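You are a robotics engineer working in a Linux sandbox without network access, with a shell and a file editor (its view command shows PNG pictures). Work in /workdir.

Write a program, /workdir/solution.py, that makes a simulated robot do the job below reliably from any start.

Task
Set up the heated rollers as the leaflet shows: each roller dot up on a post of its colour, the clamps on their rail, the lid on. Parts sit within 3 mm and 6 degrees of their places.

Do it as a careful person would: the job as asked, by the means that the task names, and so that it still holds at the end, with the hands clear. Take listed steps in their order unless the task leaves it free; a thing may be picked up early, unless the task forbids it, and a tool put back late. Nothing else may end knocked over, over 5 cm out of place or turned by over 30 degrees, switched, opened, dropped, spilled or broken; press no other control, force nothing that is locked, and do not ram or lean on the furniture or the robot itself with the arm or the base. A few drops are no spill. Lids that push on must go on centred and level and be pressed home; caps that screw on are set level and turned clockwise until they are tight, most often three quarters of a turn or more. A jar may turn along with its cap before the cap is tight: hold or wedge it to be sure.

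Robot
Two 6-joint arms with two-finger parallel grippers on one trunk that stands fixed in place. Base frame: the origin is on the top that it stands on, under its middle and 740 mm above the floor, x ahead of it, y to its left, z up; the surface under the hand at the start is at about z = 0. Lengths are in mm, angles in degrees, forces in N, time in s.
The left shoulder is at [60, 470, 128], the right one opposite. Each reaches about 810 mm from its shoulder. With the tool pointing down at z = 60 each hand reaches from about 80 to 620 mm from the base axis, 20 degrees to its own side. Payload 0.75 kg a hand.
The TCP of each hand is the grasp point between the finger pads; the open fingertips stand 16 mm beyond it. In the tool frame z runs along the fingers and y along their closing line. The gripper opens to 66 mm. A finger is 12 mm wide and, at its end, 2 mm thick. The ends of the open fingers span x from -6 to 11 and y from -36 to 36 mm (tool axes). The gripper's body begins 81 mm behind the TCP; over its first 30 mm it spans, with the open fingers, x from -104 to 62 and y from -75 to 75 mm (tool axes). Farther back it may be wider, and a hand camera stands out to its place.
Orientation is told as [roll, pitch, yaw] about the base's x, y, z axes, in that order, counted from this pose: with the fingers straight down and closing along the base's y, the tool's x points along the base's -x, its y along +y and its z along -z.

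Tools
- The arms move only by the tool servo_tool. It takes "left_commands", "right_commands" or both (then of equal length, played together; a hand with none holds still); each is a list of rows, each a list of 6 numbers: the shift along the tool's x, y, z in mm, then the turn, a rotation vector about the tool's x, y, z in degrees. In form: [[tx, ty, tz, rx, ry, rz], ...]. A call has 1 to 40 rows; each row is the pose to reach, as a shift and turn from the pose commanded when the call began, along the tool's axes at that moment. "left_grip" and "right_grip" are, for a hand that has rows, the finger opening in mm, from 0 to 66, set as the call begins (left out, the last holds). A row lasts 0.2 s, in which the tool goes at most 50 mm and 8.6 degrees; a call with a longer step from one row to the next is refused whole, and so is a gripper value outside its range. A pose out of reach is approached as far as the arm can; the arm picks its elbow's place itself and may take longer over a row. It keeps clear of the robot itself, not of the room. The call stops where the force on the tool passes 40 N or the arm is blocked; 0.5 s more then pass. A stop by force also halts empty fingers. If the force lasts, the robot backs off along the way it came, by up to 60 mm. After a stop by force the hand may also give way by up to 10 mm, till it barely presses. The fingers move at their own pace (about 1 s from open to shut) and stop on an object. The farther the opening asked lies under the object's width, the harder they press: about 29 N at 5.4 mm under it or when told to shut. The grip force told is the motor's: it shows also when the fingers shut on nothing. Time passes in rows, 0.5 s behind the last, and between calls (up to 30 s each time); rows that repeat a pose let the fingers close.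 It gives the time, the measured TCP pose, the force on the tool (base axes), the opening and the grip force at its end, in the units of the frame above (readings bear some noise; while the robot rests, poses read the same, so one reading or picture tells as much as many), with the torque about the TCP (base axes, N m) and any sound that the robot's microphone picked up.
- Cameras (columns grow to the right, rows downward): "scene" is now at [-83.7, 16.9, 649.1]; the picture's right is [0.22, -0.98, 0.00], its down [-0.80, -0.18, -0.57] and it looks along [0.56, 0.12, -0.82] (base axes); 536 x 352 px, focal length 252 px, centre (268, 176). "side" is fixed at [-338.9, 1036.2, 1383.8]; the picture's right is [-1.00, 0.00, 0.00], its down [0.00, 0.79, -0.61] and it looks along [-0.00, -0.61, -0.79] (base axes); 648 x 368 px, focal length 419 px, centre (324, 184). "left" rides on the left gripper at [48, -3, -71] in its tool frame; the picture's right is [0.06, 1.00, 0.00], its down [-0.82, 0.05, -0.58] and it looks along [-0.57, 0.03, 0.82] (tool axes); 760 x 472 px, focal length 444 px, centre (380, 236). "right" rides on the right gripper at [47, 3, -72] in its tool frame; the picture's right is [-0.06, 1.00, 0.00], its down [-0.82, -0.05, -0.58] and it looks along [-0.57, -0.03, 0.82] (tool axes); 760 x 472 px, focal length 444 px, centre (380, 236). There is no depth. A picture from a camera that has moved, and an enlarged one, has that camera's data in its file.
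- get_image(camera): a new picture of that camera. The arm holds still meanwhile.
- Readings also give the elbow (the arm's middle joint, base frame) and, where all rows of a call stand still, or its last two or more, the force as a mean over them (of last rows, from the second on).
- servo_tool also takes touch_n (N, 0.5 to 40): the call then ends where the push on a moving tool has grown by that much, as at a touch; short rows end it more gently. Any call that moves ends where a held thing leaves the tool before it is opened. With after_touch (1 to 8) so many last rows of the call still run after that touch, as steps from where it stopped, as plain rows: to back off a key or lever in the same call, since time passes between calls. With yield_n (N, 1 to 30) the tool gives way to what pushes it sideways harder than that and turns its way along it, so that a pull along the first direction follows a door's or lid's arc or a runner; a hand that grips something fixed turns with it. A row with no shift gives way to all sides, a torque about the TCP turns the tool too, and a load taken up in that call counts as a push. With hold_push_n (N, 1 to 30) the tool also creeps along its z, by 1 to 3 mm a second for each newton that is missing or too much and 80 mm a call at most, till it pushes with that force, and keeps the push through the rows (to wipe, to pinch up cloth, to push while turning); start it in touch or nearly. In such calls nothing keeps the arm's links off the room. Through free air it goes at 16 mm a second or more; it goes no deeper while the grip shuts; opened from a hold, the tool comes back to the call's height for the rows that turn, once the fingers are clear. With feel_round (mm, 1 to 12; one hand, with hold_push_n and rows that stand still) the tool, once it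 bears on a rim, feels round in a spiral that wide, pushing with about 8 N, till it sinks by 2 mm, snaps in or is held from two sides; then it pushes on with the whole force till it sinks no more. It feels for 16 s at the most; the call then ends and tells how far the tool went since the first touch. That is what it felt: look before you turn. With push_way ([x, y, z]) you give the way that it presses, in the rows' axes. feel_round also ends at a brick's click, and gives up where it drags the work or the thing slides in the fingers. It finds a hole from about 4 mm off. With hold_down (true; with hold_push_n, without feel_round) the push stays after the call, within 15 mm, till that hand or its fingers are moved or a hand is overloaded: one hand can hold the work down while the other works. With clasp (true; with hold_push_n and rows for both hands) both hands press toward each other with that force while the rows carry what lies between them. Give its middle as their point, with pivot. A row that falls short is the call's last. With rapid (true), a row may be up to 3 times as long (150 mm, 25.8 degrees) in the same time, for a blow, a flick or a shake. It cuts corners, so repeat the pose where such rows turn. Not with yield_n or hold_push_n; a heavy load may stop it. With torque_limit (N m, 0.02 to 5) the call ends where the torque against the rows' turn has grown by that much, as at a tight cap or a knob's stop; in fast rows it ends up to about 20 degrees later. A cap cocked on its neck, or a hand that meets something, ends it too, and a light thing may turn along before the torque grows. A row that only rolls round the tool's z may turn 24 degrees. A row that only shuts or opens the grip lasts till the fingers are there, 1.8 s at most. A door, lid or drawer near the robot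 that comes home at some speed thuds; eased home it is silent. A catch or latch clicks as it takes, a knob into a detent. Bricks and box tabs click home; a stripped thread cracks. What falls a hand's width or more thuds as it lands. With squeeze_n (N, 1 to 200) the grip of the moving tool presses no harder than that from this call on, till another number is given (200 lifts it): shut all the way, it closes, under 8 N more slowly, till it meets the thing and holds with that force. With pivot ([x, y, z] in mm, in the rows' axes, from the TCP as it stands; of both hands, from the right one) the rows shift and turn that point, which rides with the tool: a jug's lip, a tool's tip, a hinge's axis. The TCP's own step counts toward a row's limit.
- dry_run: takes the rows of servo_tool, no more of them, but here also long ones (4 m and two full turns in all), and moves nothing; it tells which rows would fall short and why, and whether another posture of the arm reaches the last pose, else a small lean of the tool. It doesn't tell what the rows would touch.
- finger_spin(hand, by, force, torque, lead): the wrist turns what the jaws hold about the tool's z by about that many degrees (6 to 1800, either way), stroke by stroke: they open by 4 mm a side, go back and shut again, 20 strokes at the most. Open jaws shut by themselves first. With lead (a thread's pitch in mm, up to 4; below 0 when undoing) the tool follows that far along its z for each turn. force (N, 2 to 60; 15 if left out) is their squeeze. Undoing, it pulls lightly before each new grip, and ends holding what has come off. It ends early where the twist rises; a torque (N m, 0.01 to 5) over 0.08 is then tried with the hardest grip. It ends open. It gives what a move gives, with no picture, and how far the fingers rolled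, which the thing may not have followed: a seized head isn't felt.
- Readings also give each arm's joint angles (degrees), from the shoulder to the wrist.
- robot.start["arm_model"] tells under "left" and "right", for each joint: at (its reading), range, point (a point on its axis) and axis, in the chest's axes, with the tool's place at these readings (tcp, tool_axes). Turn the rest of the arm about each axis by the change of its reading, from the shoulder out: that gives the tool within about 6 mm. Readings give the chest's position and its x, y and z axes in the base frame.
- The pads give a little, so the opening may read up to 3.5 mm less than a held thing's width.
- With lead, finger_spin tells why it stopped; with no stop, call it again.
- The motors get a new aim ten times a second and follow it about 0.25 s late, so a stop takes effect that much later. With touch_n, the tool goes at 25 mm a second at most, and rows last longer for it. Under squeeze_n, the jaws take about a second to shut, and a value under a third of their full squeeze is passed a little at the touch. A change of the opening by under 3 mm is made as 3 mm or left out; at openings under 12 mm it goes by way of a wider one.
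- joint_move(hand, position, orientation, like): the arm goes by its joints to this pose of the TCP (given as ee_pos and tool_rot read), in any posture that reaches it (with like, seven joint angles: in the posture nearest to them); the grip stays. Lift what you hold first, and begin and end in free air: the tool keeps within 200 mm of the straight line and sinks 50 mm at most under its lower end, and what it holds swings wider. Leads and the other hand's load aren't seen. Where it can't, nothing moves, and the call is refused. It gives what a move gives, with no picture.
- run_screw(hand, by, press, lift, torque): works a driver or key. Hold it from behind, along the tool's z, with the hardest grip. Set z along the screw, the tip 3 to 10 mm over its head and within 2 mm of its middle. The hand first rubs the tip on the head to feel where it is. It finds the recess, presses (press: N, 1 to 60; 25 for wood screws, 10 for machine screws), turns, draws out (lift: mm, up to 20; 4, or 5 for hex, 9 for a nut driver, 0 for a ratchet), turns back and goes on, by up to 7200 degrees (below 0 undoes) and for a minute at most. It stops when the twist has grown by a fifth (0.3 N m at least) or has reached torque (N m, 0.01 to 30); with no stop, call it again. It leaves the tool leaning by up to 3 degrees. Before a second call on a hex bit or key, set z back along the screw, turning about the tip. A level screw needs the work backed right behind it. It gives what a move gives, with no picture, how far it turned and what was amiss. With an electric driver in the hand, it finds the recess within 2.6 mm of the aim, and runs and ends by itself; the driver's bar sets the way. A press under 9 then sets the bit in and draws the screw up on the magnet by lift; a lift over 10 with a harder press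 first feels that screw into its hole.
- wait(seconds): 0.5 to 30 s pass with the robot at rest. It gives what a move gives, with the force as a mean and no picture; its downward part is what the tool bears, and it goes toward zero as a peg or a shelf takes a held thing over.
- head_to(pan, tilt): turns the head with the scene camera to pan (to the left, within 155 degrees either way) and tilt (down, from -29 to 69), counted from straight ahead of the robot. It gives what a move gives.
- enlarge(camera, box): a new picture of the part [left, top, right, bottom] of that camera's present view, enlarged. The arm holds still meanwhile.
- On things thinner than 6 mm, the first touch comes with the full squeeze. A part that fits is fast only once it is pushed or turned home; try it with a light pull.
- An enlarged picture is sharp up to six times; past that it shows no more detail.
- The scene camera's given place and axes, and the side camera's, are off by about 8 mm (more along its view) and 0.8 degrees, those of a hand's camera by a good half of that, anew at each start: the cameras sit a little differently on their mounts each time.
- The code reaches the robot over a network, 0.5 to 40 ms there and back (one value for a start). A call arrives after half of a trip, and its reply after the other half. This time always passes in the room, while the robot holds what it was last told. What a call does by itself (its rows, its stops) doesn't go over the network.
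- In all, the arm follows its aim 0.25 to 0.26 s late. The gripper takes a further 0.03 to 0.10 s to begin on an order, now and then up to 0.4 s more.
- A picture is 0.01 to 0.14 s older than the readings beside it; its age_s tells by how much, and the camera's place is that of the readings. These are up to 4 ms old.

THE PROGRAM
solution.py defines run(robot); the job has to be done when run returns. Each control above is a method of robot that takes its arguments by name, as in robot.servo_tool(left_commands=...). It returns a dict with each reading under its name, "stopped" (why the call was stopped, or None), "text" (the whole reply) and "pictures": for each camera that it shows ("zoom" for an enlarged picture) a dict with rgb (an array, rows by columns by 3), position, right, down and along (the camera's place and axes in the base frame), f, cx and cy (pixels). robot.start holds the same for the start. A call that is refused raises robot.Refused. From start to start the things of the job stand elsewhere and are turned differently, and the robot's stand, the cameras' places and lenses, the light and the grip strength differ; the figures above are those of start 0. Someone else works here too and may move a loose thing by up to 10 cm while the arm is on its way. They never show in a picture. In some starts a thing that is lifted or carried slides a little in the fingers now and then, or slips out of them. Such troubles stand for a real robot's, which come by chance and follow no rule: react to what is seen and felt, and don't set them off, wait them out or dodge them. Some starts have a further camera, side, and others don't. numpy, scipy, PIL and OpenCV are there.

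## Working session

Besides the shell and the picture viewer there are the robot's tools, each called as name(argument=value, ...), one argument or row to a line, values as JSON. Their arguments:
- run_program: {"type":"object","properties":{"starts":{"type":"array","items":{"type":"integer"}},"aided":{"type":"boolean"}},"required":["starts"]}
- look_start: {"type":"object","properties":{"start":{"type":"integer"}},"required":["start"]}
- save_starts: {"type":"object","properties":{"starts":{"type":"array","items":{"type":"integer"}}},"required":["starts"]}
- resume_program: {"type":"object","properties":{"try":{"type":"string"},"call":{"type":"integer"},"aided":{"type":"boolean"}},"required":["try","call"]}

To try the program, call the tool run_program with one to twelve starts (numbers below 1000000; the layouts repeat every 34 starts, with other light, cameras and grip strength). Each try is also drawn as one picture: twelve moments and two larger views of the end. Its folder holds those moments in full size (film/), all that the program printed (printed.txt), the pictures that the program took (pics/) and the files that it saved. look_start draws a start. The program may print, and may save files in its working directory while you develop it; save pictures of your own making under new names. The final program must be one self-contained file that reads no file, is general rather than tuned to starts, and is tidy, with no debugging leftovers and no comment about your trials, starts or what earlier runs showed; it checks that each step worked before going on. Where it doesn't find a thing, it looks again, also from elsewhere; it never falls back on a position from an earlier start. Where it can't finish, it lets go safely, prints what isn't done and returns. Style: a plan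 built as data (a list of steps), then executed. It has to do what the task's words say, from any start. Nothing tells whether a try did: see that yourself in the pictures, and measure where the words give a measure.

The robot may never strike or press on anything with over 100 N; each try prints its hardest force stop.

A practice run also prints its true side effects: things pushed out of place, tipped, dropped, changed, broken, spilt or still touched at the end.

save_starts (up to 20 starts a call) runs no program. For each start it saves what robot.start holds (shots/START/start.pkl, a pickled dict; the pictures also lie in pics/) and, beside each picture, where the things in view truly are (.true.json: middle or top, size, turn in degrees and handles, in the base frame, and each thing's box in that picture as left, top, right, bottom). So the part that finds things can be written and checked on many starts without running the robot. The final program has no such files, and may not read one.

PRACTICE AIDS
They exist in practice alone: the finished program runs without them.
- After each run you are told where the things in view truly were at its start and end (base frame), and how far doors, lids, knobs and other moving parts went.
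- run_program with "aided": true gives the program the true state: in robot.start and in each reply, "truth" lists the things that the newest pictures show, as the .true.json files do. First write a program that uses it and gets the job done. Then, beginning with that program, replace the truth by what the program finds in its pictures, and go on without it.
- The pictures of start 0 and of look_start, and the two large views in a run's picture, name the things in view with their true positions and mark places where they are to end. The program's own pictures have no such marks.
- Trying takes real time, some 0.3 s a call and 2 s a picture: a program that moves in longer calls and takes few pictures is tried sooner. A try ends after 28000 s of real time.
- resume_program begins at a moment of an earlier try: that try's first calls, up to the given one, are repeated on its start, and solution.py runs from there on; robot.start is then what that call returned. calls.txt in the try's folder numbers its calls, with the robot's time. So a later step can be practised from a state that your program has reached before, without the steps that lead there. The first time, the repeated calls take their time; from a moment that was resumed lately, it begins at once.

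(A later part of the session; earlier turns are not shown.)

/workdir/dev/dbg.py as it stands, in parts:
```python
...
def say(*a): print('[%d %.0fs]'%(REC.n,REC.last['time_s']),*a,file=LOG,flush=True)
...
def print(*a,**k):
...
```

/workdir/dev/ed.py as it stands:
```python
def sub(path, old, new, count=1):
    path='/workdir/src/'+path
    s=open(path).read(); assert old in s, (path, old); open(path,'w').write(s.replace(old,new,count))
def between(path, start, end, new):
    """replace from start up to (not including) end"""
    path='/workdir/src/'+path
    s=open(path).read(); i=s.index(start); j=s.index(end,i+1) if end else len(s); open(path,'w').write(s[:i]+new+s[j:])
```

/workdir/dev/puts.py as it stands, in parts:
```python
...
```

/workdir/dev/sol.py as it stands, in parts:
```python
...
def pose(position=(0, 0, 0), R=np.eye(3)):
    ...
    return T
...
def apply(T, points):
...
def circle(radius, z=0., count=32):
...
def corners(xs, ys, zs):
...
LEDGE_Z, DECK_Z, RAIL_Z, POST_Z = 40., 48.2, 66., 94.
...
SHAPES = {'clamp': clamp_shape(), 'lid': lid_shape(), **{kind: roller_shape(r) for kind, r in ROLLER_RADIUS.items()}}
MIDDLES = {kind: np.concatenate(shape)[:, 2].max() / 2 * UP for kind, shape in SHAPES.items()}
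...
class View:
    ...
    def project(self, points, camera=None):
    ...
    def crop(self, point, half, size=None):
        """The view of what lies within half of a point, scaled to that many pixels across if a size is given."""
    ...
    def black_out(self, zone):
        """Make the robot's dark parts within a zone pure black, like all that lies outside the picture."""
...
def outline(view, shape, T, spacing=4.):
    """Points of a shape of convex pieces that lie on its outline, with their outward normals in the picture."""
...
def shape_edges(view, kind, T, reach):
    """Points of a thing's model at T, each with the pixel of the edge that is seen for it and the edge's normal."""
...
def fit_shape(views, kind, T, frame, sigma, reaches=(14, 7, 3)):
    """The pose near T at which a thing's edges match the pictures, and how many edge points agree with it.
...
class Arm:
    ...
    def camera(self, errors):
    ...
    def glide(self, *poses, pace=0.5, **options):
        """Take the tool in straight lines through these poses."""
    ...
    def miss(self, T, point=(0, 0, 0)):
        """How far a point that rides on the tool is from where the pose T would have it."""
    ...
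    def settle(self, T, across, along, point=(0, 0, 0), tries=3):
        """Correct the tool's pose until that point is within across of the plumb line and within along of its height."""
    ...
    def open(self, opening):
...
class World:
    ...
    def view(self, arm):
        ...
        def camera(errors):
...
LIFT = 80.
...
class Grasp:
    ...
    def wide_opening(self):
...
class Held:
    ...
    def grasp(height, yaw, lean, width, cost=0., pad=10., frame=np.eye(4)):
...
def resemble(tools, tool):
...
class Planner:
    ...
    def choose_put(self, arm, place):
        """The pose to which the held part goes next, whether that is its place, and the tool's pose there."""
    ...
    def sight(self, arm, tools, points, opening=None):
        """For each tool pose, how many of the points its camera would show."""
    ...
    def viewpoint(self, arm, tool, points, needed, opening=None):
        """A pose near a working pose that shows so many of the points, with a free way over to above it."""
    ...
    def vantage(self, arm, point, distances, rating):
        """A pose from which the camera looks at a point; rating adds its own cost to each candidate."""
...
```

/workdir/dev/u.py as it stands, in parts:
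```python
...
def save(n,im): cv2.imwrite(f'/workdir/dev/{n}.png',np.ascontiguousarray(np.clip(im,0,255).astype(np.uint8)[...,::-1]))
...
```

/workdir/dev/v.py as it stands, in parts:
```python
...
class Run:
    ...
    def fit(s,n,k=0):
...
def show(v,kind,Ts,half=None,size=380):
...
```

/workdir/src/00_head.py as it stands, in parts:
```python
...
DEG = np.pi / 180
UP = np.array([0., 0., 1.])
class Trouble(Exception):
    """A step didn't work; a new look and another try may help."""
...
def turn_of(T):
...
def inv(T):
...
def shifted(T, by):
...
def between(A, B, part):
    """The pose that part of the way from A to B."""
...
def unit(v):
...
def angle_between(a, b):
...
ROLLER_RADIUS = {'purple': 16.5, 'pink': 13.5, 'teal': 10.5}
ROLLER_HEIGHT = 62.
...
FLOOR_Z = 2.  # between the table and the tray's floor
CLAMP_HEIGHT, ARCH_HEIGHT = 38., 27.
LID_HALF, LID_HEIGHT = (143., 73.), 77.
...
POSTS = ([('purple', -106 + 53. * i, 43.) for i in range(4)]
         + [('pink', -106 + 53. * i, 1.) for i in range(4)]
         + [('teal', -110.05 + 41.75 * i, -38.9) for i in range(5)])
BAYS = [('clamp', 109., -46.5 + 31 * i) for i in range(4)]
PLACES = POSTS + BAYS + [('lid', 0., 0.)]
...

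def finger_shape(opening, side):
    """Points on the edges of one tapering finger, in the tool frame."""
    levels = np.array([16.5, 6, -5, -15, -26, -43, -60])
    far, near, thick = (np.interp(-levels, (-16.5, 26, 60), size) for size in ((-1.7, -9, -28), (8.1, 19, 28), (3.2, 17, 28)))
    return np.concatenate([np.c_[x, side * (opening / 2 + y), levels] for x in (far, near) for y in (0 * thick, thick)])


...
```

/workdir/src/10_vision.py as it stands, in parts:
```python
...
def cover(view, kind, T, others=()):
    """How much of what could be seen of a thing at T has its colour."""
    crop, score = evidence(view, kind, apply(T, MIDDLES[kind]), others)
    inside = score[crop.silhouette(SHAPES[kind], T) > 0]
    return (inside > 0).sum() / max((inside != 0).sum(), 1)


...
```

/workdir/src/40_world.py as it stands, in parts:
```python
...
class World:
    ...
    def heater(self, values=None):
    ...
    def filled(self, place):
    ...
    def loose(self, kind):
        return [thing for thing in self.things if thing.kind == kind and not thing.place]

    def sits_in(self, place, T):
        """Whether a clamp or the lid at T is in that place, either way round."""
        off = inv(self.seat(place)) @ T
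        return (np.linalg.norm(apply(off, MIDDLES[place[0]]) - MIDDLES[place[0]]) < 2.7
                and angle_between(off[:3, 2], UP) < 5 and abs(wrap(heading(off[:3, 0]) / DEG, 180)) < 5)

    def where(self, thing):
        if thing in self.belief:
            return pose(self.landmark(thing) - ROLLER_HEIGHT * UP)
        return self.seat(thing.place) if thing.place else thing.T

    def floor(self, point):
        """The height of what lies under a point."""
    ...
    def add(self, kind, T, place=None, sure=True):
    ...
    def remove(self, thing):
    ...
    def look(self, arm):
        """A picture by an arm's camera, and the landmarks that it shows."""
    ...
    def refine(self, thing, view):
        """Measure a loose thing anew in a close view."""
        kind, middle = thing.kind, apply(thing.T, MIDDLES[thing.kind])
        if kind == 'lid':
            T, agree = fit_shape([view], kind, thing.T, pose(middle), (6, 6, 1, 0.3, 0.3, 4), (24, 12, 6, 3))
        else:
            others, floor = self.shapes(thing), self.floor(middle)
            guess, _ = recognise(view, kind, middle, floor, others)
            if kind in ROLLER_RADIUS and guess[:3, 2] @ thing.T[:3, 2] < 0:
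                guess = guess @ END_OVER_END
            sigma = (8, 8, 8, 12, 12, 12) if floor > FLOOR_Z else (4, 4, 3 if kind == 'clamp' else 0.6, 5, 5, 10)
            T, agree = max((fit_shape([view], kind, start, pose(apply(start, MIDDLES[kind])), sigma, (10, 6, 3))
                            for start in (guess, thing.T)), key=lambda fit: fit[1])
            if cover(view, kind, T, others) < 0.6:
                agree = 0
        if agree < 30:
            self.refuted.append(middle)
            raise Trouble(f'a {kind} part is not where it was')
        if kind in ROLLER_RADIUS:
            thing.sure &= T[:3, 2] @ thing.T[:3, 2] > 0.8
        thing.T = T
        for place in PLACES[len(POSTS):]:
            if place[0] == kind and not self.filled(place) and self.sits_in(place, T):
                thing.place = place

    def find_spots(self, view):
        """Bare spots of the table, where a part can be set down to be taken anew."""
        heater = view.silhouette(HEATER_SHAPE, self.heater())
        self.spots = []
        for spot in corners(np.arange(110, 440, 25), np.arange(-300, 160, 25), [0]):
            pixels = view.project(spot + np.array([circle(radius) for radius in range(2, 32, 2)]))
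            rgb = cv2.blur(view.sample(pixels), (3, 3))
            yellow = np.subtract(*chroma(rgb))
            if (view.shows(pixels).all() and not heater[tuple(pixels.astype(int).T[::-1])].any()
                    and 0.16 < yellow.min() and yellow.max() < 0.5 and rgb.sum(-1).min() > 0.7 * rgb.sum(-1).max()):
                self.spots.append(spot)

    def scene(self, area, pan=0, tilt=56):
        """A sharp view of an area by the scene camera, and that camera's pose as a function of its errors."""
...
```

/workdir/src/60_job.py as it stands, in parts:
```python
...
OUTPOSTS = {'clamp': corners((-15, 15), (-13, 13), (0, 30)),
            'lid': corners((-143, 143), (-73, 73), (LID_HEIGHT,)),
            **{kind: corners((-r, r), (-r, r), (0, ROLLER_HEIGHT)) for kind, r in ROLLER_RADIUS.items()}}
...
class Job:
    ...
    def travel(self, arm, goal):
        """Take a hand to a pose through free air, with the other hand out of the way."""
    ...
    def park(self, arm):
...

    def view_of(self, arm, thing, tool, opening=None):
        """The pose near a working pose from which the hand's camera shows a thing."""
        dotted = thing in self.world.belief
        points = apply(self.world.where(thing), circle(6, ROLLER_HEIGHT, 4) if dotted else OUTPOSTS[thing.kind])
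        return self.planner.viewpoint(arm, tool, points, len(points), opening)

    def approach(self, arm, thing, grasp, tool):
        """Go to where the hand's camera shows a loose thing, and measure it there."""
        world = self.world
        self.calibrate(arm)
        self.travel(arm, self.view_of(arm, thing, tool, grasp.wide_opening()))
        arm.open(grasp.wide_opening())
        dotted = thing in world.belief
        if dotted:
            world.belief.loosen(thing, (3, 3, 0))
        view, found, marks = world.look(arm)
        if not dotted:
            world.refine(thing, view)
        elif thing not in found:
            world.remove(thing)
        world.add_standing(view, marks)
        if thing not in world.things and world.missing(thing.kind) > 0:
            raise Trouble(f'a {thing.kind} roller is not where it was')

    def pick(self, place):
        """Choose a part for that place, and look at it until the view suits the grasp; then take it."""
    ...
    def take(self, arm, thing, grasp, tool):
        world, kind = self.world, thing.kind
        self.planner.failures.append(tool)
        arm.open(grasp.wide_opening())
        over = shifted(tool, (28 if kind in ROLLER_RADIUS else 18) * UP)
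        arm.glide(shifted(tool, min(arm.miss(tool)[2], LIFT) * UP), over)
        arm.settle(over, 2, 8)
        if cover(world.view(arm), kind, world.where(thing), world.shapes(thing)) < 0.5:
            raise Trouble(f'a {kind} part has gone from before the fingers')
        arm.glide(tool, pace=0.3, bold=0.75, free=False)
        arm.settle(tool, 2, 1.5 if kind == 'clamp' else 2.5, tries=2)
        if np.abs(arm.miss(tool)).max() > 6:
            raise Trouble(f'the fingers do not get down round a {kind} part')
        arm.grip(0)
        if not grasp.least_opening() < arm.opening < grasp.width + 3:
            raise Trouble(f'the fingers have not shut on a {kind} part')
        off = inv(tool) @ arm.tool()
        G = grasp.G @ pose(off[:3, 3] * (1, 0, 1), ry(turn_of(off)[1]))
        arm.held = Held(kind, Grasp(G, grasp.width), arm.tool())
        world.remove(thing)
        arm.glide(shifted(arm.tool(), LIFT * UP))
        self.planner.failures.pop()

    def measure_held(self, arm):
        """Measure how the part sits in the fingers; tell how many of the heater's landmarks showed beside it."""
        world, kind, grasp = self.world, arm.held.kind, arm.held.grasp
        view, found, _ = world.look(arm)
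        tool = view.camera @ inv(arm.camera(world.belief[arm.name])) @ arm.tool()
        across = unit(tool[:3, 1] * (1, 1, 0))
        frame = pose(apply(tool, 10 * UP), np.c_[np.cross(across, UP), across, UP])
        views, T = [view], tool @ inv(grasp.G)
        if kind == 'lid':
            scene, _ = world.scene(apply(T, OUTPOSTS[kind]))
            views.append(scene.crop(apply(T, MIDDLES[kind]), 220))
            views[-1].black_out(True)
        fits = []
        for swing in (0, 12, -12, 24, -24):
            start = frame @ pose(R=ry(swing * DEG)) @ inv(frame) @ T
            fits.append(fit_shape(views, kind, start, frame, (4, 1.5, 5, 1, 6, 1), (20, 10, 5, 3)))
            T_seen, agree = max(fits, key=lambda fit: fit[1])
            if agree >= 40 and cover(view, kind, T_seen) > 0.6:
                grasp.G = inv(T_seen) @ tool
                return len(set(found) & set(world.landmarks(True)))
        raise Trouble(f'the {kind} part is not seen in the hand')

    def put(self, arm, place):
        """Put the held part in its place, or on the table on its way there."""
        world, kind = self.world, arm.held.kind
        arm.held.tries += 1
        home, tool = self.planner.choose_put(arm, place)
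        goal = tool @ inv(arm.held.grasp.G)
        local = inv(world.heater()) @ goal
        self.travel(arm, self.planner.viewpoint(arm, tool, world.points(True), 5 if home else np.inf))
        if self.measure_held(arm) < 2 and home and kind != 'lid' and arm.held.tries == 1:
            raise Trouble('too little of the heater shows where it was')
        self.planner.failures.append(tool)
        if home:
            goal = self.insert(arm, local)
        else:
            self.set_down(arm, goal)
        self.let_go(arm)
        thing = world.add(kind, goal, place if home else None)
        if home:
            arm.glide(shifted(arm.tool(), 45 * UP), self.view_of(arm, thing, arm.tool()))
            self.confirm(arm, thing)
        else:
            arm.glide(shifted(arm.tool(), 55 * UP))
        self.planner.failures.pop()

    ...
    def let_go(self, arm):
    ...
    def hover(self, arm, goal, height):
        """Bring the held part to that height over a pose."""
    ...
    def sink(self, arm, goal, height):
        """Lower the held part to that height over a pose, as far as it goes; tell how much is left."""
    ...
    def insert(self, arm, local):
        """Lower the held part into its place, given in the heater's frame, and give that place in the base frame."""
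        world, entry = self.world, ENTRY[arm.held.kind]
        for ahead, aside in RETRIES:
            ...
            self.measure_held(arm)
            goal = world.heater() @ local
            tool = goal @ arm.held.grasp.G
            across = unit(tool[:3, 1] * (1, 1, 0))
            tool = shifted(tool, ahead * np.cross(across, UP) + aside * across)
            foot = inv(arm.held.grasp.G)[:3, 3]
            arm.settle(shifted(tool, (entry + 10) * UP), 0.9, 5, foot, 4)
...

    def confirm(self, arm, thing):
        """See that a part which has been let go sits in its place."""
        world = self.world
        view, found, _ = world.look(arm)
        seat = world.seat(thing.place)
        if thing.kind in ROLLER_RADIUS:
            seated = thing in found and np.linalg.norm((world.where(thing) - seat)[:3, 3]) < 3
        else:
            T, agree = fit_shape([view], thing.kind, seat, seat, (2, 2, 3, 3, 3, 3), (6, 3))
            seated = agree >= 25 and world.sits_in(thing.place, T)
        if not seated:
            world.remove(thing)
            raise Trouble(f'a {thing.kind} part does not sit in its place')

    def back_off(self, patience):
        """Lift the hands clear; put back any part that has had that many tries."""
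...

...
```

```bash
cd /workdir && grep -m2 -B9 "TROUBLE a clamp part does not sit" runs/016_start13/trace.txt | cut -c1-140; echo; grep -m1 -B4 "TROUBLE a lid" runs/016_start13/trace.txt | cut -c1-140; echo; grep -m1 -B3 "TROUBLE a clamp part does not sit" runs/016_start0/trace.txt | cut -c1-140;  grep -m1 -B3 "TROUBLE a clamp part does not sit" runs/016_start3/trace.txt | cut -c1-140; grep -m1 -B5 "TROUBLE a pink" runs/016_start3/trace.txt | cut -c1-140
```

```text
[284 380s]    glide r z120 miss [ 2.  -1.1 -0.4] rot [ 0.   0.2 -0.1] F [ 1.7  5.1 -0.8]
[285 381s]    glide r z120 miss [ 3.4 -0.4  0. ] rot [-0.1 -0.  -0. ] F [-2.1 -6.  -1.4]
[286 382s]    glide r z120 miss [-0.3  1.3  0.1] rot [ 0.1 -0.1 -0. ] F [0.8 3.8 0.6]
[287 383s]    glide r z94 miss [0.9 0.1 1.3] rot [ 0.4  0.2 -0.1] F [-0.3  1.   1.9]
[288 384s]    glide r z92 miss [0.1 0.7 0. ] rot [ 0.  -0.   0.1] F [-1.5 -0.6  2.1]
[289 385s]    grip 15.0 -> 15.4 0.1
[290 387s]    glide r z140 miss [ 1.1  0.  -0.9] rot [-0.1  0.   0.1] F [-1.   0.9 -2.6]
[291 387s]   look r marks 1 found 1 heater 1 res 0.0/0.0 jit [ 0.1 -0.1 -0.  -0.  -0.  -0. ] H [343.3 -45.9 179.7]
[291 387s]   fit clamp agree 125 d [-0.7 -2.4 -3. ] [-2.  -0.4 -0.5] at [235.5   2.9  64.2]
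[291 387s] TROUBLE a clamp part does not sit in its place
--
[344 472s]   look r marks 1 found 1 heater 1 res 0.0/0.0 jit [-0.  0. -0.  0.  0.  0.] H [347.5 -48.6 179.2]
[344 472s]   fit clamp agree 121 d [ 0.1 -0.2 -0.2] [ 0.3 -0.5 -0.3] at [238.6 -29.  102.8]
[344 472s]    cover 0.69
[345 474s]    glide r z121 miss [ 0.3 -0.7 -1.5] rot [-0.1 -0.  -0.1] F [-0.5  0.9  2.1]
[346 475s]    glide r z95 miss [ 0.2  1.2 -0.1] rot [-0.  -0.   0.1] F [0.9 1.2 1.2]
[347 476s]    grip 15.0 -> 15.4 0.0
[348 478s]    glide r z158 miss [-0.6 -0.5 -1.5] rot [-0.1  0.  -0.1] F [ 0.4  0.3 -2.2]
[349 478s]   look r marks 2 found 2 heater 2 res 0.0/0.0 jit [ 0.  -0.1 -0.  -0.  -0.  -0. ] H [347.5 -48.6 179.2]
[349 478s]   fit clamp agree 107 d [-0.  -1.9 -2.9] [-1.3  0.3  0.3] at [238.6 -30.1  64.3]
[349 478s] TROUBLE a clamp part does not sit in its place

[472 631s]   travel l [349.  294.4 155.9] lean 45 q [-15.  18.  91. -30. 107. 135.] miss [ 2.3  0.2 -0.2]
[473 632s]    grip 24.0 -> 24.4 0.1
[474 632s]   look l marks 1 found 0 heater 0 res 0.0/0.0 jit [0. 0. 0. 0. 0. 0.] H [347.5 -48.6 179.2]
[474 632s]   fit lid agree 0 d [-0.  0.  0.] [0. 0. 0.] at [346.4 293.1  52.5]
[474 632s] TROUBLE a lid part is not where it was

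[442 726s]    glide l z158 miss [-1.8 -2.2 -0.9] rot [-0.5  0.8 -0.6] F [ 1.1 -0.3 -1.5]
[443 726s]   look l marks 2 found 2 heater 2 res 0.0/0.0 jit [ 0. -0.  0. -0. -0. -0.] H [328.6 139.5  89.2]
[443 726s]   fit clamp agree 102 d [-0.6 -2.2 -4.5] [-2.5 -0.   0.1] at [378.  247.1  62.7]
[443 726s] TROUBLE a clamp part does not sit in its place
[327 494s]    glide r z171 miss [ 1.7 -0.  -2.2] rot [-0.4  0.2  0.2] F [5.7 4.4 0.6]
[328 494s]   look r marks 2 found 2 heater 2 res 0.0/0.0 jit [ 0.  0.  0.  0. -0. -0.] H [337.2 -33.4  -3.3]
[328 494s]   fit clamp agree 94 d [-0.2  1.  -3.1] [1.5 0.4 0.3] at [443.3 -85.6  64.1]
[328 494s] TROUBLE a clamp part does not sit in its place
[173 269s]    grip 39.0 -> 39.0 0.0
[174 269s]   look l marks 0 found 0 heater 0 res 0.0/0.0 jit [0. 0. 0. 0. 0. 0.] H [337.  -33.2  -3.2]
[174 269s]   fit pink agree 0 d [0. 0. 0.] [0. 0. 0.] at [ 181.2 -228.1   32.6]
[174 269s]   fit pink agree 24 d [ 1.2 -0.7 -0. ] [ 0.9 -0.4  3.3] at [ 182.5 -276.5   14.8]
[174 269s]    cover 0.50
[174 269s] TROUBLE a pink part is not where it was
```

```bash
cd /workdir/dev && python v.py 016_start13 0 291 349 474 && cp g.png g1.png && python v.py 016_start0 0 443 471 416 && cp g.png g2.png && python v.py 016_start3 0 328 174 626 && python -c "
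import cv2,numpy as np
cv2.imwrite('g.png',np.concatenate([cv2.imread(f) for f in ('g1.png','g2.png','g.png')]))"
```

```text
(no output)
```

View /workdir/dev/g.png

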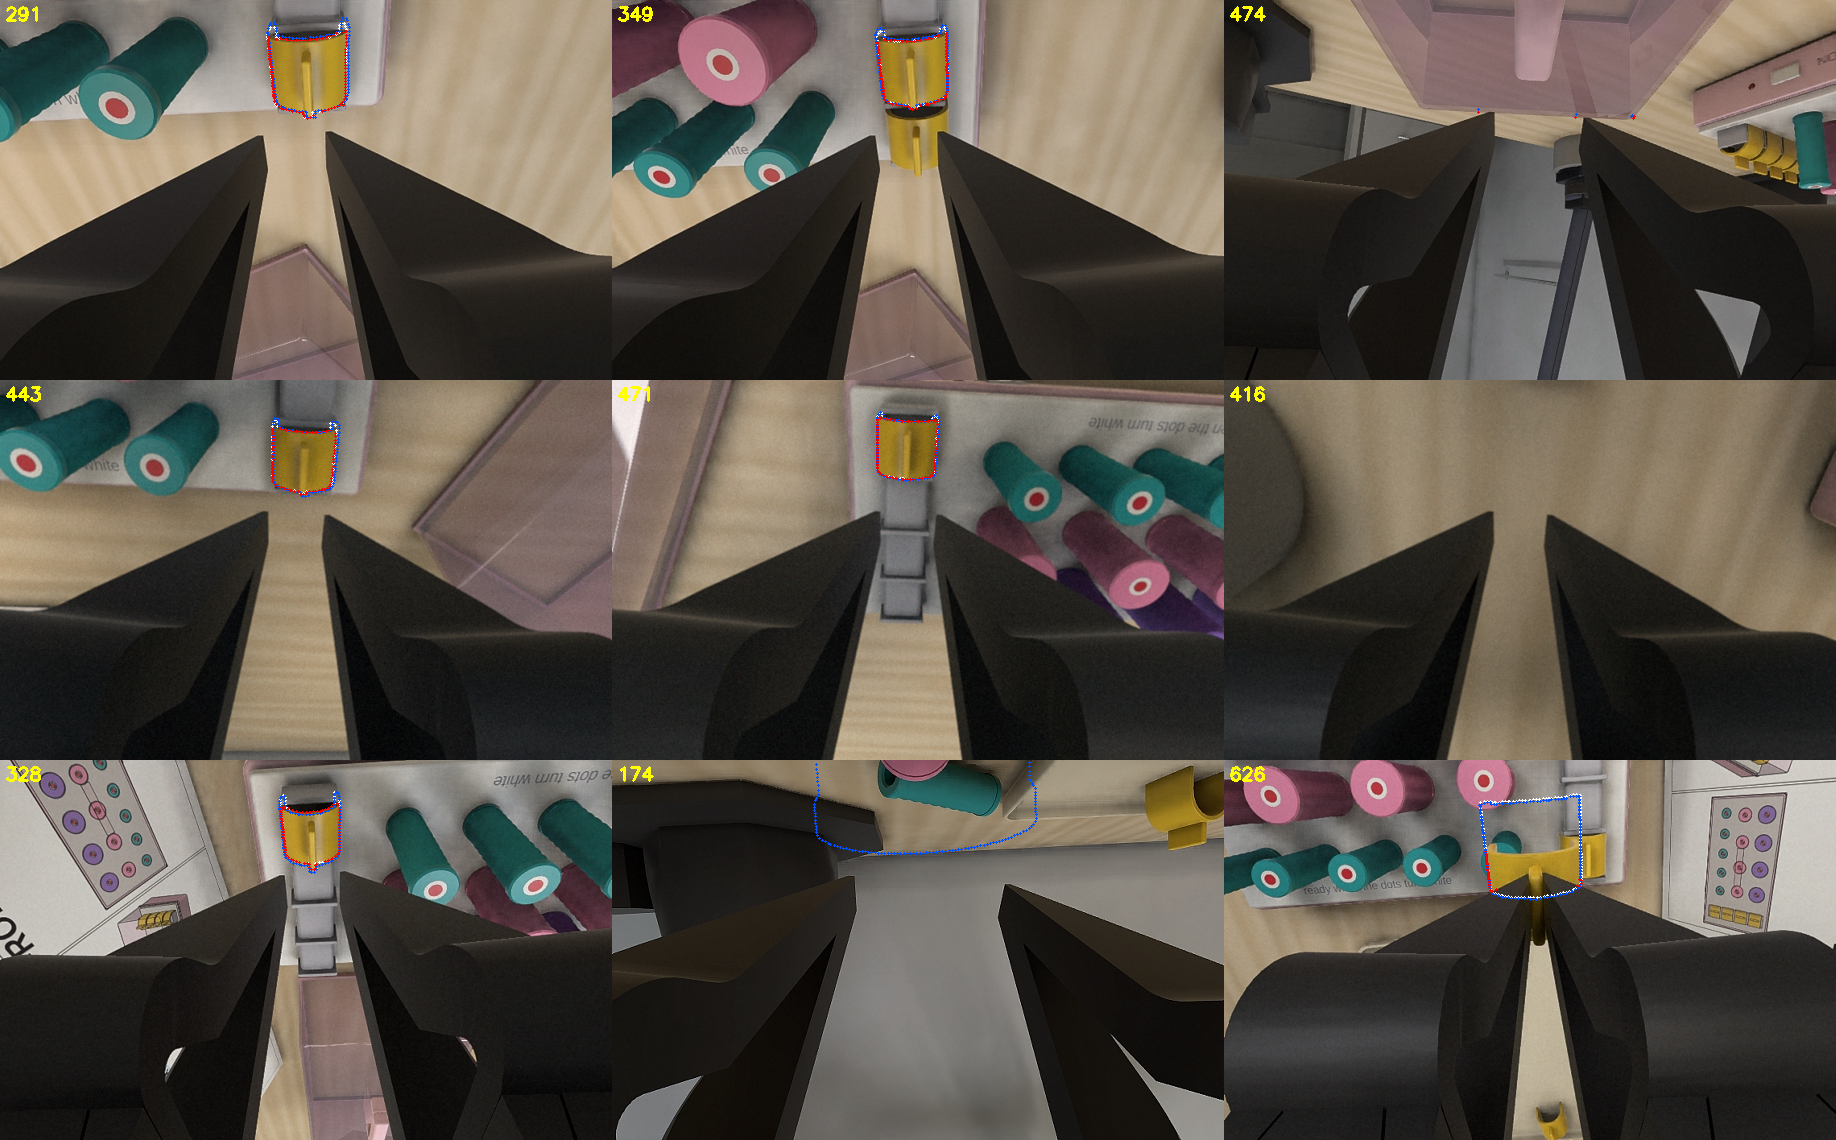

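```bash
cd /workdir/dev && cat > c1.py <<'E'
from v import *
ims=[]
for name,ns in (('016_start13',(291,344)),('016_start3',(328,))):
    r=Run(name)
    for n in ns:
        v,kind,T0,T1=r.fit(n)
        c=v.crop(apply(T1,MIDDLES[kind]),30); sc=620/c.size[0]
        im=cv2.resize(np.clip(c.rgb*1.3,0,255).astype(np.uint8),None,fx=sc,fy=sc,interpolation=cv2.INTER_CUBIC)[:620,:620].copy()
        pts,nn=outline(c,SHAPES[kind],T0,3)
        for q in c.project(apply(T0,pts)): cv2.circle(im,tuple(np.round(q*sc-.5).astype(int)),1,(0,80,255),-1)
        ims.append(im)
save('g',np.concatenate(ims,1))
E
python c1.py; python puts.py 016_start3 | tail -6 | head -2 | cut -c1-900; grep -A12 "^\[33[89] \|^\[34[0-4] " ../runs/016_start3/trace.txt | grep "fit\|PICK\|PUT" | head -12 | cut -c1-130
```

```text
345 clam 10 H[337.2 -33.4 -3.3] z125[0.6 0.5 -1.6] H[337.3 -33.4 -3.3] z122[-0.3 -0.5 0.6] z96[1. 0.6 15.8] z124[0.1 -0.2 -2.6] z125[-0.7 0.1 1. ] H[337.2 -33.4 -3.3] z122[-1.4 1.5 -3.4] z122[-0. 0.2 0.4] z96[0.6 1.4 15.4] z123[0.2 -1.5 -2.6] z125[-0.5 0.3 2.6] H[337.3 -33.4 -3.3] z121[-1.7 2.2 -1.4] z121[0.1 -0. -0.3] z95[1.1 2.3 15.6] z123[0.4 0.2 -0.2] z124[0.4 0. 2.6] H[337.3 -33.4 -3.3] z122[0.1 1. -0.2] z122[0.1 1. -0. ] z122[-1.3 -0.5 -0.6] z122[0.1 1.6 0.2] z96[1.2 1.3 15.5] z123[0.1 -1. -2.1] z125[0.4 -0.2 4.9] H[337.3 -33.4 -3.3] z121[-1. 1.4 0.9] z121[0. -0.2 -1.9] z95[0.7 1.5 16. ] z123[0.7 -0.5 2.2] z124[0.2 0.9 5.4] H[337.3 -33.4 -3.3] z121[-0.3 1.7 1.1] z121[-1.4 1.9 1. ] z121[-2.3 1.5 3.2] z121[1. 0.8 3.3] z95[1.3 0.1 15.9] z123[-1.3 1.3 2.7] ! the clamp part does not go in z181[0.1 0. 0.5]
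396 clam 12 H[337.3 -33.4 -3.3] z124[-2.7 0.4 0.1] H[337.3 -33.4 -3.3] z119[-1.5 2.5 -0.1] z119[0. 0.6 0.3] z93[1.4 4.5 18.1] z123[2.1 -1.7 -0.1] z122[0.7 1.5 4.2] H[337.3 -33.4 -3.3] z119[-1. 0.4 -0.3] z119[-0.5 0.2 0.2] z93[1. 1.2 16.3] z122[0.4 -0.2 2.2] z122[-1.5 1.7 2.8] H[337.3 -33.4 -3.3] z120[-3.5 2. -1. ] z120[0.1 -0.8 -1.1] z94[0. 0.2 16.1] z122[-2. 0.4 0.9] z123[-1.4 1. 5. ] H[337.3 -33.4 -3.3] z119[-1.8 2.7 -0.1] z119[-1. 0.5 -1. ] z119[0.1 -0.2 1.2] z93[0.2 2.8 16.2] z122[-0.1 1.3 2.6] z122[-3.2 2.9 4.6] H[337.3 -33.4 -3.3] z119[0.7 -0.5 2. ] z119[-2.6 1.8 0.5] z119[-2.8 2.8 1.1] z119[-1.8 -0.1 0.5] z93[0. 1.3 16.1] z121[0.4 -1.7 4.2] z122[-2.6 2.1 5.3] H[337.3 -33.4 -3.3] z119[-3.2 3.2 1.9] z119[0.2 -0.7 2.6] z93[0.5 0.7 16.5] z121[-2.2 0.9 2.2] ! the clamp part does not go in z179[-1. -1.5 5.6] z64[0.1 0.6 0. ] z48[0.2 0.2 1.6] G z129[-0.2 -0.1 -0.1]
[339 504s]   fit clamp agree 89 d [-0.2 -0.1  0.6] [-0.4  0.1  2.6] at [ 263.8 -250.4   21.6]
[339 504s]   fit clamp agree 89 d [0.2 0.8 0.6] [-0.3  0.1  2.6] at [ 263.8 -250.4   21.6]
[339 504s]  PICK ('clamp', 109.0, -46.5) r at [ 263.7 -250.5    2.6] lean 10 w 3.0
[345 512s]  PUT ('clamp', 109.0, -46.5) home [443.2 -90.5  93.5] lean 10
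[347 516s]   fit clamp agree 68 d [-0.1 -0.7 -0.9] [-0.2 -0.2  0.2] at [411.3 -61.8 193.2]
[349 519s]   fit clamp agree 77 d [-2.5  0.2  0.6] [0.  1.  0.4] at [444.6 -83.   97.1]
```

View /workdir/dev/g.png

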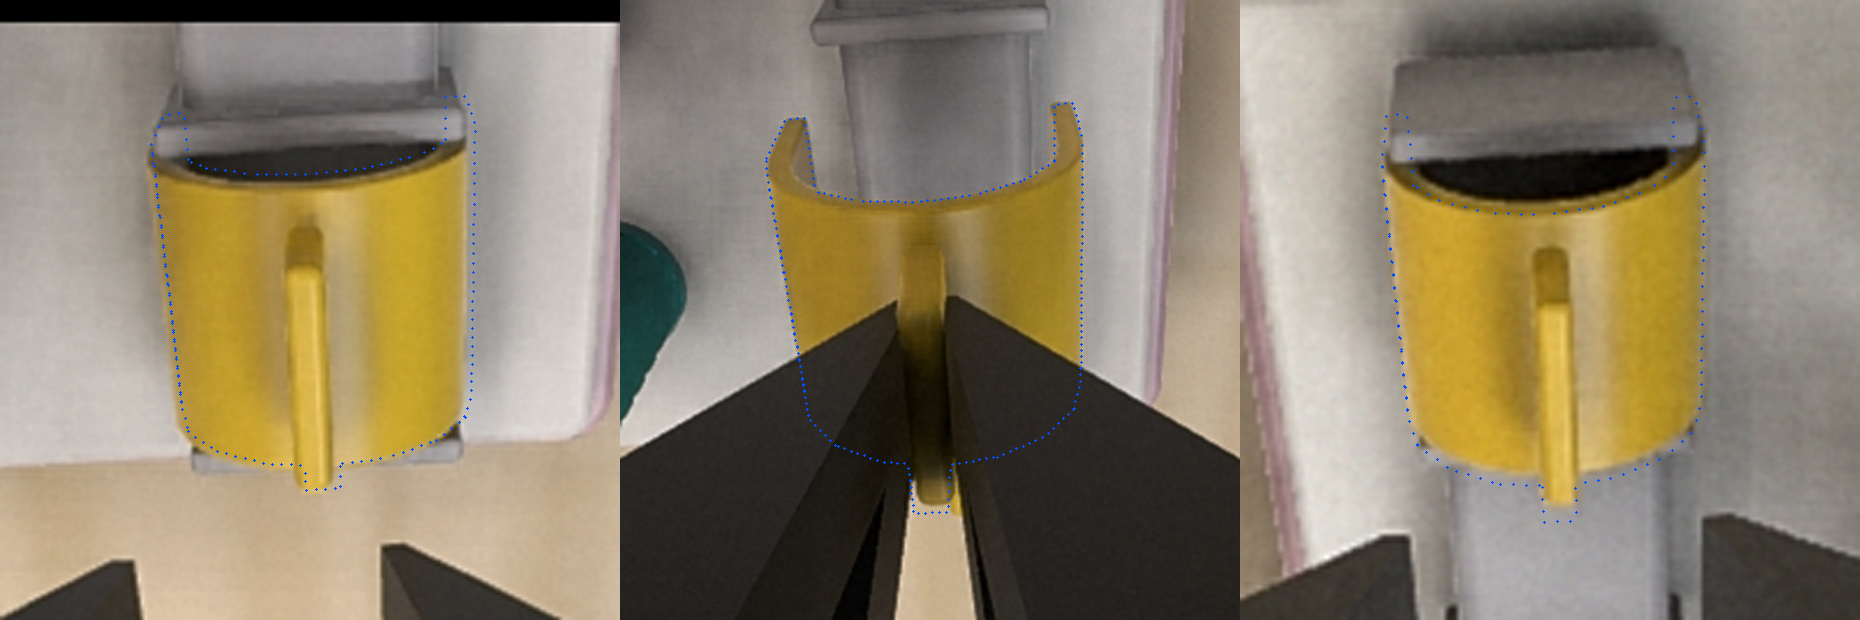

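```bash
cd /workdir/dev && cat > c2.py <<'E'
from v import *
import sol
def shape(R,L,H,F,FL,t=2):
    a = np.linspace(0, np.pi, 9)
    outer, inner = [np.r_[[[r, 0]], np.c_[r * np.cos(a), H - R + r * np.sin(a)], [[-r, 0]]] for r in (R, R-t)]
    pieces = [np.array([(x, y, z) for x, z in np.r_[outer[i:i + 2], inner[i:i + 2]] for y in (-L, L)]) for i in range(len(outer) - 1)]
    return pieces + [corners((-1.5, 1.5), (-FL, FL), (H - 1, F))]
data=[]
for name in ('016_start13','016_start0','016_start3'):
    r=Run(name)
    for n,kind,T0,T1,cams in r.fits:
        if kind=='clamp' and len(cams)==1 and len([d for d in data if d[0]==name and d[1]==n])==0 and r.log[n-1][0]=='get_image':
            v=r.view(n,cams[0][0]); op=r.log[n-1][2].get(list(r.log[n-1][2]['pictures'])[0]+'_gripper_width',15)
            v.black_out(np.ones(v.rgb.shape[:2],bool))
            z=T1[2,3]; d=np.linalg.norm(v.camera[:3,3]-T1[:3,3])
            if abs(T0[2,3]-DECK_Z)<.01: data.append((name,n,v,T0,'seat',DECK_Z))
            elif z<8: data.append((name,n,v,T1,'loose',4 if (T1[0,3]>240 and T1[1,3]<-140) else 0))
            elif d<135 and len([1 for x in data if x[4]=='held' and x[0]==name])<6: data.append((name,n,v,T1,'held',z))
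for p in [(15,13,27,38,10),(14.7,13,27,38,10),(14.7,12.8,27,37.7,10),(14.6,12.8,26.7,37.7,9.8),(14.7,12.8,26.7,37.7,9.8,1.8),(14.7,12.8,27,37.7,9.8,1.8),(14.5,12.75,27,37.7,9.8,1.6)]:
    SHAPES['clamp']=shape(*p); res={}
    for name,n,v,T,g,z in data:
        T1,a=fit_shape([v],'clamp',T,pose(apply(T,MIDDLES['clamp'])),(4,4,6,1,1,6),(8,5,3))
        e=shape_edges(v,'clamp',T1,3); m=((v.project(apply(T1,e[:,:3]))-e[:,3:5])*e[:,5:]).sum(1)
        res.setdefault(g,[]).append((T1[2,3]-z,a,np.mean(np.minimum(m**2,2))**.5))
    print(p,' '.join('%s n%d dz %.1f±%.1f a%.0f rms%.2f |'%(g,len(x),np.mean(x,0)[0],np.std(x,0)[0],np.mean(x,0)[1],np.mean(x,0)[2]) for g,x in res.items()))
E
python c2.py
```

```text
(15, 13, 27, 38, 10) loose n11 dz -1.7±1.3 a89 rms0.45 | held n18 dz 0.0±0.2 a109 rms0.44 | seat n23 dz -2.9±4.1 a77 rms0.46 |
(14.7, 13, 27, 38, 10) loose n11 dz 0.5±1.6 a88 rms0.54 | held n18 dz 1.9±0.4 a107 rms0.42 | seat n23 dz -0.4±3.4 a76 rms0.46 |
(14.7, 12.8, 27, 37.7, 10) loose n11 dz 1.0±1.5 a89 rms0.47 | held n18 dz 1.9±0.4 a107 rms0.45 | seat n23 dz -0.3±4.1 a76 rms0.46 |
(14.6, 12.8, 26.7, 37.7, 9.8) loose n11 dz 2.1±1.5 a88 rms0.50 | held n18 dz 2.7±0.3 a108 rms0.42 | seat n23 dz 0.8±4.0 a77 rms0.47 |
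(14.7, 12.8, 26.7, 37.7, 9.8, 1.8) loose n11 dz 1.4±1.5 a88 rms0.46 | held n18 dz 2.0±0.3 a109 rms0.45 | seat n23 dz 0.1±4.1 a77 rms0.45 |
(14.7, 12.8, 27, 37.7, 9.8, 1.8) loose n11 dz 1.1±1.6 a88 rms0.46 | held n18 dz 1.7±0.3 a109 rms0.45 | seat n23 dz -0.3±4.3 a77 rms0.45 |
(14.5, 12.75, 27, 37.7, 9.8, 1.6) loose n11 dz 2.8±1.7 a88 rms0.49 | held n18 dz 2.9±0.4 a109 rms0.46 | seat n23 dz 1.5±3.8 a77 rms0.45 |
```

```bash
cd /workdir/dev && python - <<'E'
from ed import *
sub('00_head.py',"CLAMP_HEIGHT, ARCH_HEIGHT = 38., 27.","CLAMP_HEIGHT, ARCH_HEIGHT, ARCH_RADIUS = 37.8, 26.9, 14.75")
between('00_head.py',"    outer, inner = [np.r_","def finger_shape","""    outer, inner = [np.r_[[[r, 0]], np.c_[r * np.cos(a), ARCH_HEIGHT - ARCH_RADIUS + r * np.sin(a)], [[-r, 0]]]
                    for r in (ARCH_RADIUS, ARCH_RADIUS - 1.8)]
    pieces = [np.array([(x, y, z) for x, z in np.r_[outer[i:i + 2], inner[i:i + 2]] for y in (-12.85, 12.85)])
              for i in range(len(outer) - 1)]
    return pieces + [corners((-1.5, 1.5), (-9.9, 9.9), (ARCH_HEIGHT - 1, CLAMP_HEIGHT))]


""")
sub('10_vision.py',"return (inside > 0).sum() / max((inside != 0).sum(), 1)","return ((inside > 0).sum() + 12) / ((inside != 0).sum() + 12)")
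sub('10_vision.py','"""How much of what could be seen of a thing at T has its colour."""','"""How much of what could be seen of a thing at T has its colour; 1 if nothing of it could."""')
between('40_world.py',"    def sits_in(","    def where(","")
between('40_world.py',"        for place in PLACES[len(POSTS):]:","    def find_spots","""
    def sits_in(self, place, view):
        \"\"\"Whether a close view shows a clamp in that place.\"\"\"
        kind, seat = place[0], self.seat(place)
        T, agree = fit_shape([view], kind, seat, seat, (2, 2, 0.2, 0.3, 0.3, 3), (6, 3))
        off = inv(seat) @ T
        return (agree >= 35 and cover(view, kind, T) > 0.55
                and np.linalg.norm(off[:3, 3]) < 2.8 and np.linalg.norm(turn_of(off)) < 5 * DEG)

""")
sub('40_world.py',"""        return [thing for thing in self.things if thing.kind == kind and not thing.place]
""","""        \"\"\"The loose things of a kind; if any are astray on the heater, only those, as they may be in the way.\"\"\"
        things = [thing for thing in self.things if thing.kind == kind and not thing.place]
        return [thing for thing in things if self.floor(thing.T[:3, 3]) > FLOOR_Z] or things
""")
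between('60_job.py',"    def view_of(","    def approach(","""    def show(self, arm, thing, tool, opening):
        \"\"\"Go to where the hand's camera shows a thing whole, as near to a working pose as may be.\"\"\"
        dotted = thing in self.world.belief
        points = apply(self.world.where(thing), circle(6, ROLLER_HEIGHT, 4) if dotted else OUTPOSTS[thing.kind])

        def hidden(tools):
            return 1 - self.planner.sight(arm, tools, points, opening) / len(points)

        def rating(tools):
            return 30 * hidden(tools) + np.linalg.norm(turn_of(inv(tool) @ tools), axis=1) / DEG / 25

        goal = self.planner.viewpoint(arm, tool, points, len(points), opening)
        if hidden(goal[None])[0] > 0.2:
            goal = self.planner.vantage(arm, points.mean(0), (290, 330, 370) if thing.kind == 'lid' else (170, 210), rating)
        self.travel(arm, goal)
        arm.open(opening)

""")
sub('60_job.py',"""        self.travel(arm, self.view_of(arm, thing, tool, grasp.wide_opening()))
        arm.open(grasp.wide_opening())
""","""        self.show(arm, thing, tool, grasp.wide_opening())
""")
sub('60_job.py',"""        if not dotted:
            world.refine(thing, view)
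""","""        if not dotted:
            thing.place = next((bay for bay in BAYS if thing.kind == 'clamp' and not world.filled(bay)
                                and np.linalg.norm((world.seat(bay) - thing.T)[:3, 3]) < 20
                                and world.sits_in(bay, view)), None)
            if not thing.place:
                world.refine(thing, view)
""")
sub('60_job.py',"""        arm.glide(shifted(tool, min(arm.miss(tool)[2], LIFT) * UP), over)
""","""        if not resemble(pose(tool[:3, 3], arm.tool()[:3, :3]), tool):
            self.travel(arm, shifted(tool, 60 * UP))
        arm.glide(shifted(tool, min(arm.miss(tool)[2], LIFT) * UP), over)
""")
sub('60_job.py',"""        if home:
            arm.glide(shifted(arm.tool(), 45 * UP), self.view_of(arm, thing, arm.tool()))
            self.confirm(arm, thing)
        else:
            arm.glide(shifted(arm.tool(), 55 * UP))
        self.planner.failures.pop()
""","""        arm.glide(shifted(arm.tool(), 50 * UP))
        if home:
            self.show(arm, thing, tool, arm.opening)
            self.confirm(arm, thing)
        self.planner.failures.pop()
""")
between('60_job.py',"    def confirm(","    def back_off(","""    def confirm(self, arm, thing):
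        \"\"\"See that a part which has been let go sits in its place; if not, it counts as loose again.\"\"\"
        world = self.world
        view, found, _ = world.look(arm)
        if thing.kind not in ROLLER_RADIUS:
            if not world.sits_in(thing.place, view):
                thing.place = None
        elif thing not in found or np.linalg.norm((world.where(thing) - world.seat(thing.place))[:3, 3]) > 3:
            world.remove(thing)
            raise Trouble(f'a {thing.kind} roller does not sit on its post')

""")
sub('60_job.py',"""            goal = world.heater() @ local
            tool = goal @ arm.held.grasp.G
""","""            goal = world.heater() @ local
            tool = goal @ arm.held.grasp.G
            if angle_between(tool[:3, 2], arm.tool()[:3, 2]) > 12:
                raise Trouble(f'the {arm.held.kind} part has turned in the fingers')
""")
sub('60_job.py',"for swing in (0, 12, -12, 24, -24):","for swing in (0, 12, -12, 24, -24, 38, -38):")
E
cat > lidx.py <<'E'

PLAN=[('survey',),('lidtest',)]
def _lidtest(self):
    w=self.world; place=PLACES[-1]
    self.pick(place)
    arm=next(a for a in w.arms if a.held); other=next(a for a in w.arms if a is not arm)
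    home,tool=self.planner.choose_put(arm,place)
    goal=tool@inv(arm.held.grasp.G); local=inv(w.heater())@goal
    self.travel(arm,shifted(tool,90*UP))
    self.measure_held(arm)
    self.hover(arm,w.heater()@local,21)
    self.measure_held(arm)
    goal=w.heater()@local; tool=goal@arm.held.grasp.G; foot=inv(arm.held.grasp.G)[:3,3]
    arm.settle(shifted(tool,18*UP),0.9,5,foot,4)
    arm.glide(tool,pace=0.3,bold=0.75,free=False)
    for _ in range(2): say('LEFT',self.sink(arm,goal,-1))
    w.look(arm); w.scene(apply(goal,OUTPOSTS['lid']))
    self.let_go(arm); th=w.add('lid',goal,place)
    arm.glide(shifted(arm.tool(),60*UP)); w.look(arm)
    for x,y in ((143,74),(-143,-74),(143,-74),(-143,74)):
        p=apply(w.heater(),(x,y,42))
        def rating(a,tools): return angle_between(apply(tools,a.mount[:3,3])-p,w.heater()[:3,:3]@unit(np.array([np.sign(x),np.sign(y),.8])))/5
        try: self.travel(arm,self.planner.vantage(arm,p,(160,200,240),partial(rating,arm))); w.look(arm)
        except Trouble: pass
    self.park(arm); w.scene(apply(goal,OUTPOSTS['lid']))
Job.lidtest=_lidtest
TRIES=1
E
cd ..; ./build.sh dev/lidx.py dev/dbg.py
```

```text
(no output)
```

run_program(
  starts=[0,13],
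)

```text
start 0: the program ran to its end; ended at 105 s after 70 calls; force stops 0; side effects: none; picture: runs/017_start0/film.png
truly, at the start (base frame, mm): roller heater middle [329.0, 140.0, 47.0], turned 89.0 degrees; large purple hair roller middle [281.0, -185.0, 35.0], turned 90.0 degrees; large purple hair roller middle [397.0, -235.0, 35.0], turned 90.0 degrees; large purple hair roller middle [339.0, -285.0, 35.0], turned 90.0 degrees; large purple hair roller middle [455.0, -335.0, 35.0], turned 90.0 degrees; medium pink hair roller middle [455.0, -185.0, 35.0], turned 90.0 degrees; medium pink hair roller middle [339.0, -235.0, 35.0], turned 90.0 degrees; medium pink hair roller middle [397.0, -285.0, 35.0], turned 90.0 degrees; medium pink hair roller middle [128.0, -263.0, 31.0], turned 52.0 degrees; small teal hair roller middle [339.0, -185.0, 35.0], turned 90.0 degrees; small teal hair roller middle [455.0, -235.0, 35.0], turned 90.0 degrees; small teal hair roller middle [133.0, -325.0, 31.0], turned -175.0 degrees; small teal hair roller middle [397.0, -335.0, 35.0], turned 90.0 degrees; small teal hair roller middle [397.0, -185.0, 35.0], turned 90.0 degrees; yellow roller clamp middle [191.0, -275.0, 19.0], turned -62.0 degrees; yellow roller clamp middle [339.0, -383.0, 23.0], turned -15.0 degrees
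truly, at the end (base frame, mm): roller heater middle [329.0, 140.0, 47.0], turned 89.0 degrees; large purple hair roller middle [281.0, -185.0, 35.0], turned 90.0 degrees; large purple hair roller middle [397.0, -235.0, 35.0], turned 90.0 degrees; large purple hair roller middle [339.0, -285.0, 35.0], turned 90.0 degrees; large purple hair roller middle [455.0, -335.0, 35.0], turned 90.0 degrees; medium pink hair roller middle [455.0, -185.0, 35.0], turned 90.0 degrees; medium pink hair roller middle [339.0, -235.0, 35.0], turned 90.0 degrees; medium pink hair roller middle [397.0, -285.0, 35.0], turned 90.0 degrees; medium pink hair roller middle [128.0, -263.0, 31.0], turned 52.0 degrees; small teal hair roller middle [339.0, -185.0, 35.0], turned 90.0 degrees; small teal hair roller middle [455.0, -235.0, 35.0], turned 90.0 degrees; small teal hair roller middle [133.0, -325.0, 31.0], turned -175.0 degrees; small teal hair roller middle [397.0, -335.0, 35.0], turned 90.0 degrees; small teal hair roller middle [397.0, -185.0, 35.0], turned 90.0 degrees; yellow roller clamp middle [191.0, -275.0, 19.0], turned -62.0 degrees; yellow roller clamp middle [339.0, -383.0, 23.0], turned -15.0 degrees
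[70] Not in place: purple, purple, purple, purple, pink, pink, pink, pink, teal, teal, teal, teal, teal, clamp, cla
[70] calls 70 sim 104 real 95

start 13: the program ran to its end; ended at 92 s after 66 calls; force stops 0; side effects: none; picture: runs/017_start13/film.png
truly, at the start (base frame, mm): roller heater middle [346.0, -47.0, 47.0], turned 180.0 degrees; large purple hair roller middle [281.0, -185.0, 35.0], turned 90.0 degrees; large purple hair roller middle [397.0, -235.0, 35.0], turned 90.0 degrees; large purple hair roller middle [339.0, -285.0, 35.0], turned 90.0 degrees; large purple hair roller middle [455.0, -335.0, 35.0], turned 90.0 degrees; medium pink hair roller middle [455.0, -185.0, 35.0], turned 90.0 degrees; medium pink hair roller middle [339.0, -235.0, 35.0], turned 90.0 degrees; medium pink hair roller middle [397.0, -285.0, 35.0], turned 90.0 degrees; medium pink hair roller middle [178.0, -268.0, 31.0], turned 14.0 degrees; small teal hair roller middle [339.0, -185.0, 35.0], turned 90.0 degrees; small teal hair roller middle [455.0, -235.0, 35.0], turned 90.0 degrees; small teal hair roller middle [176.0, -349.0, 31.0], turned -68.0 degrees; small teal hair roller middle [397.0, -335.0, 35.0], turned 90.0 degrees; small teal hair roller middle [397.0, -185.0, 35.0], turned 90.0 degrees; yellow roller clamp middle [139.0, -329.0, 19.0], turned -167.0 degrees; yellow roller clamp middle [339.0, -383.0, 23.0], turned -15.0 degrees
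truly, at the end (base frame, mm): roller heater middle [346.0, -47.0, 47.0], turned 179.0 degrees; large purple hair roller middle [281.0, -185.0, 35.0], turned 90.0 degrees; large purple hair roller middle [397.0, -235.0, 35.0], turned 90.0 degrees; large purple hair roller middle [339.0, -285.0, 35.0], turned 90.0 degrees; large purple hair roller middle [455.0, -335.0, 35.0], turned 90.0 degrees; medium pink hair roller middle [455.0, -185.0, 35.0], turned 90.0 degrees; medium pink hair roller middle [339.0, -235.0, 35.0], turned 90.0 degrees; medium pink hair roller middle [397.0, -285.0, 35.0], turned 90.0 degrees; medium pink hair roller middle [178.0, -268.0, 31.0], turned 14.0 degrees; small teal hair roller middle [339.0, -185.0, 35.0], turned 90.0 degrees; small teal hair roller middle [455.0, -235.0, 35.0], turned 90.0 degrees; small teal hair roller middle [176.0, -349.0, 31.0], turned -68.0 degrees; small teal hair roller middle [397.0, -335.0, 35.0], turned 90.0 degrees; small teal hair roller middle [397.0, -185.0, 35.0], turned 90.0 degrees; yellow roller clamp middle [139.0, -329.0, 19.0], turned -167.0 degrees; yellow roller clamp middle [339.0, -383.0, 23.0], turned -15.0 degrees
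[66] Not in place: purple, purple, purple, purple, pink, pink, pink, pink, teal, teal, teal, teal, teal, clamp, cla
[66] calls 66 sim 92 real 82
```

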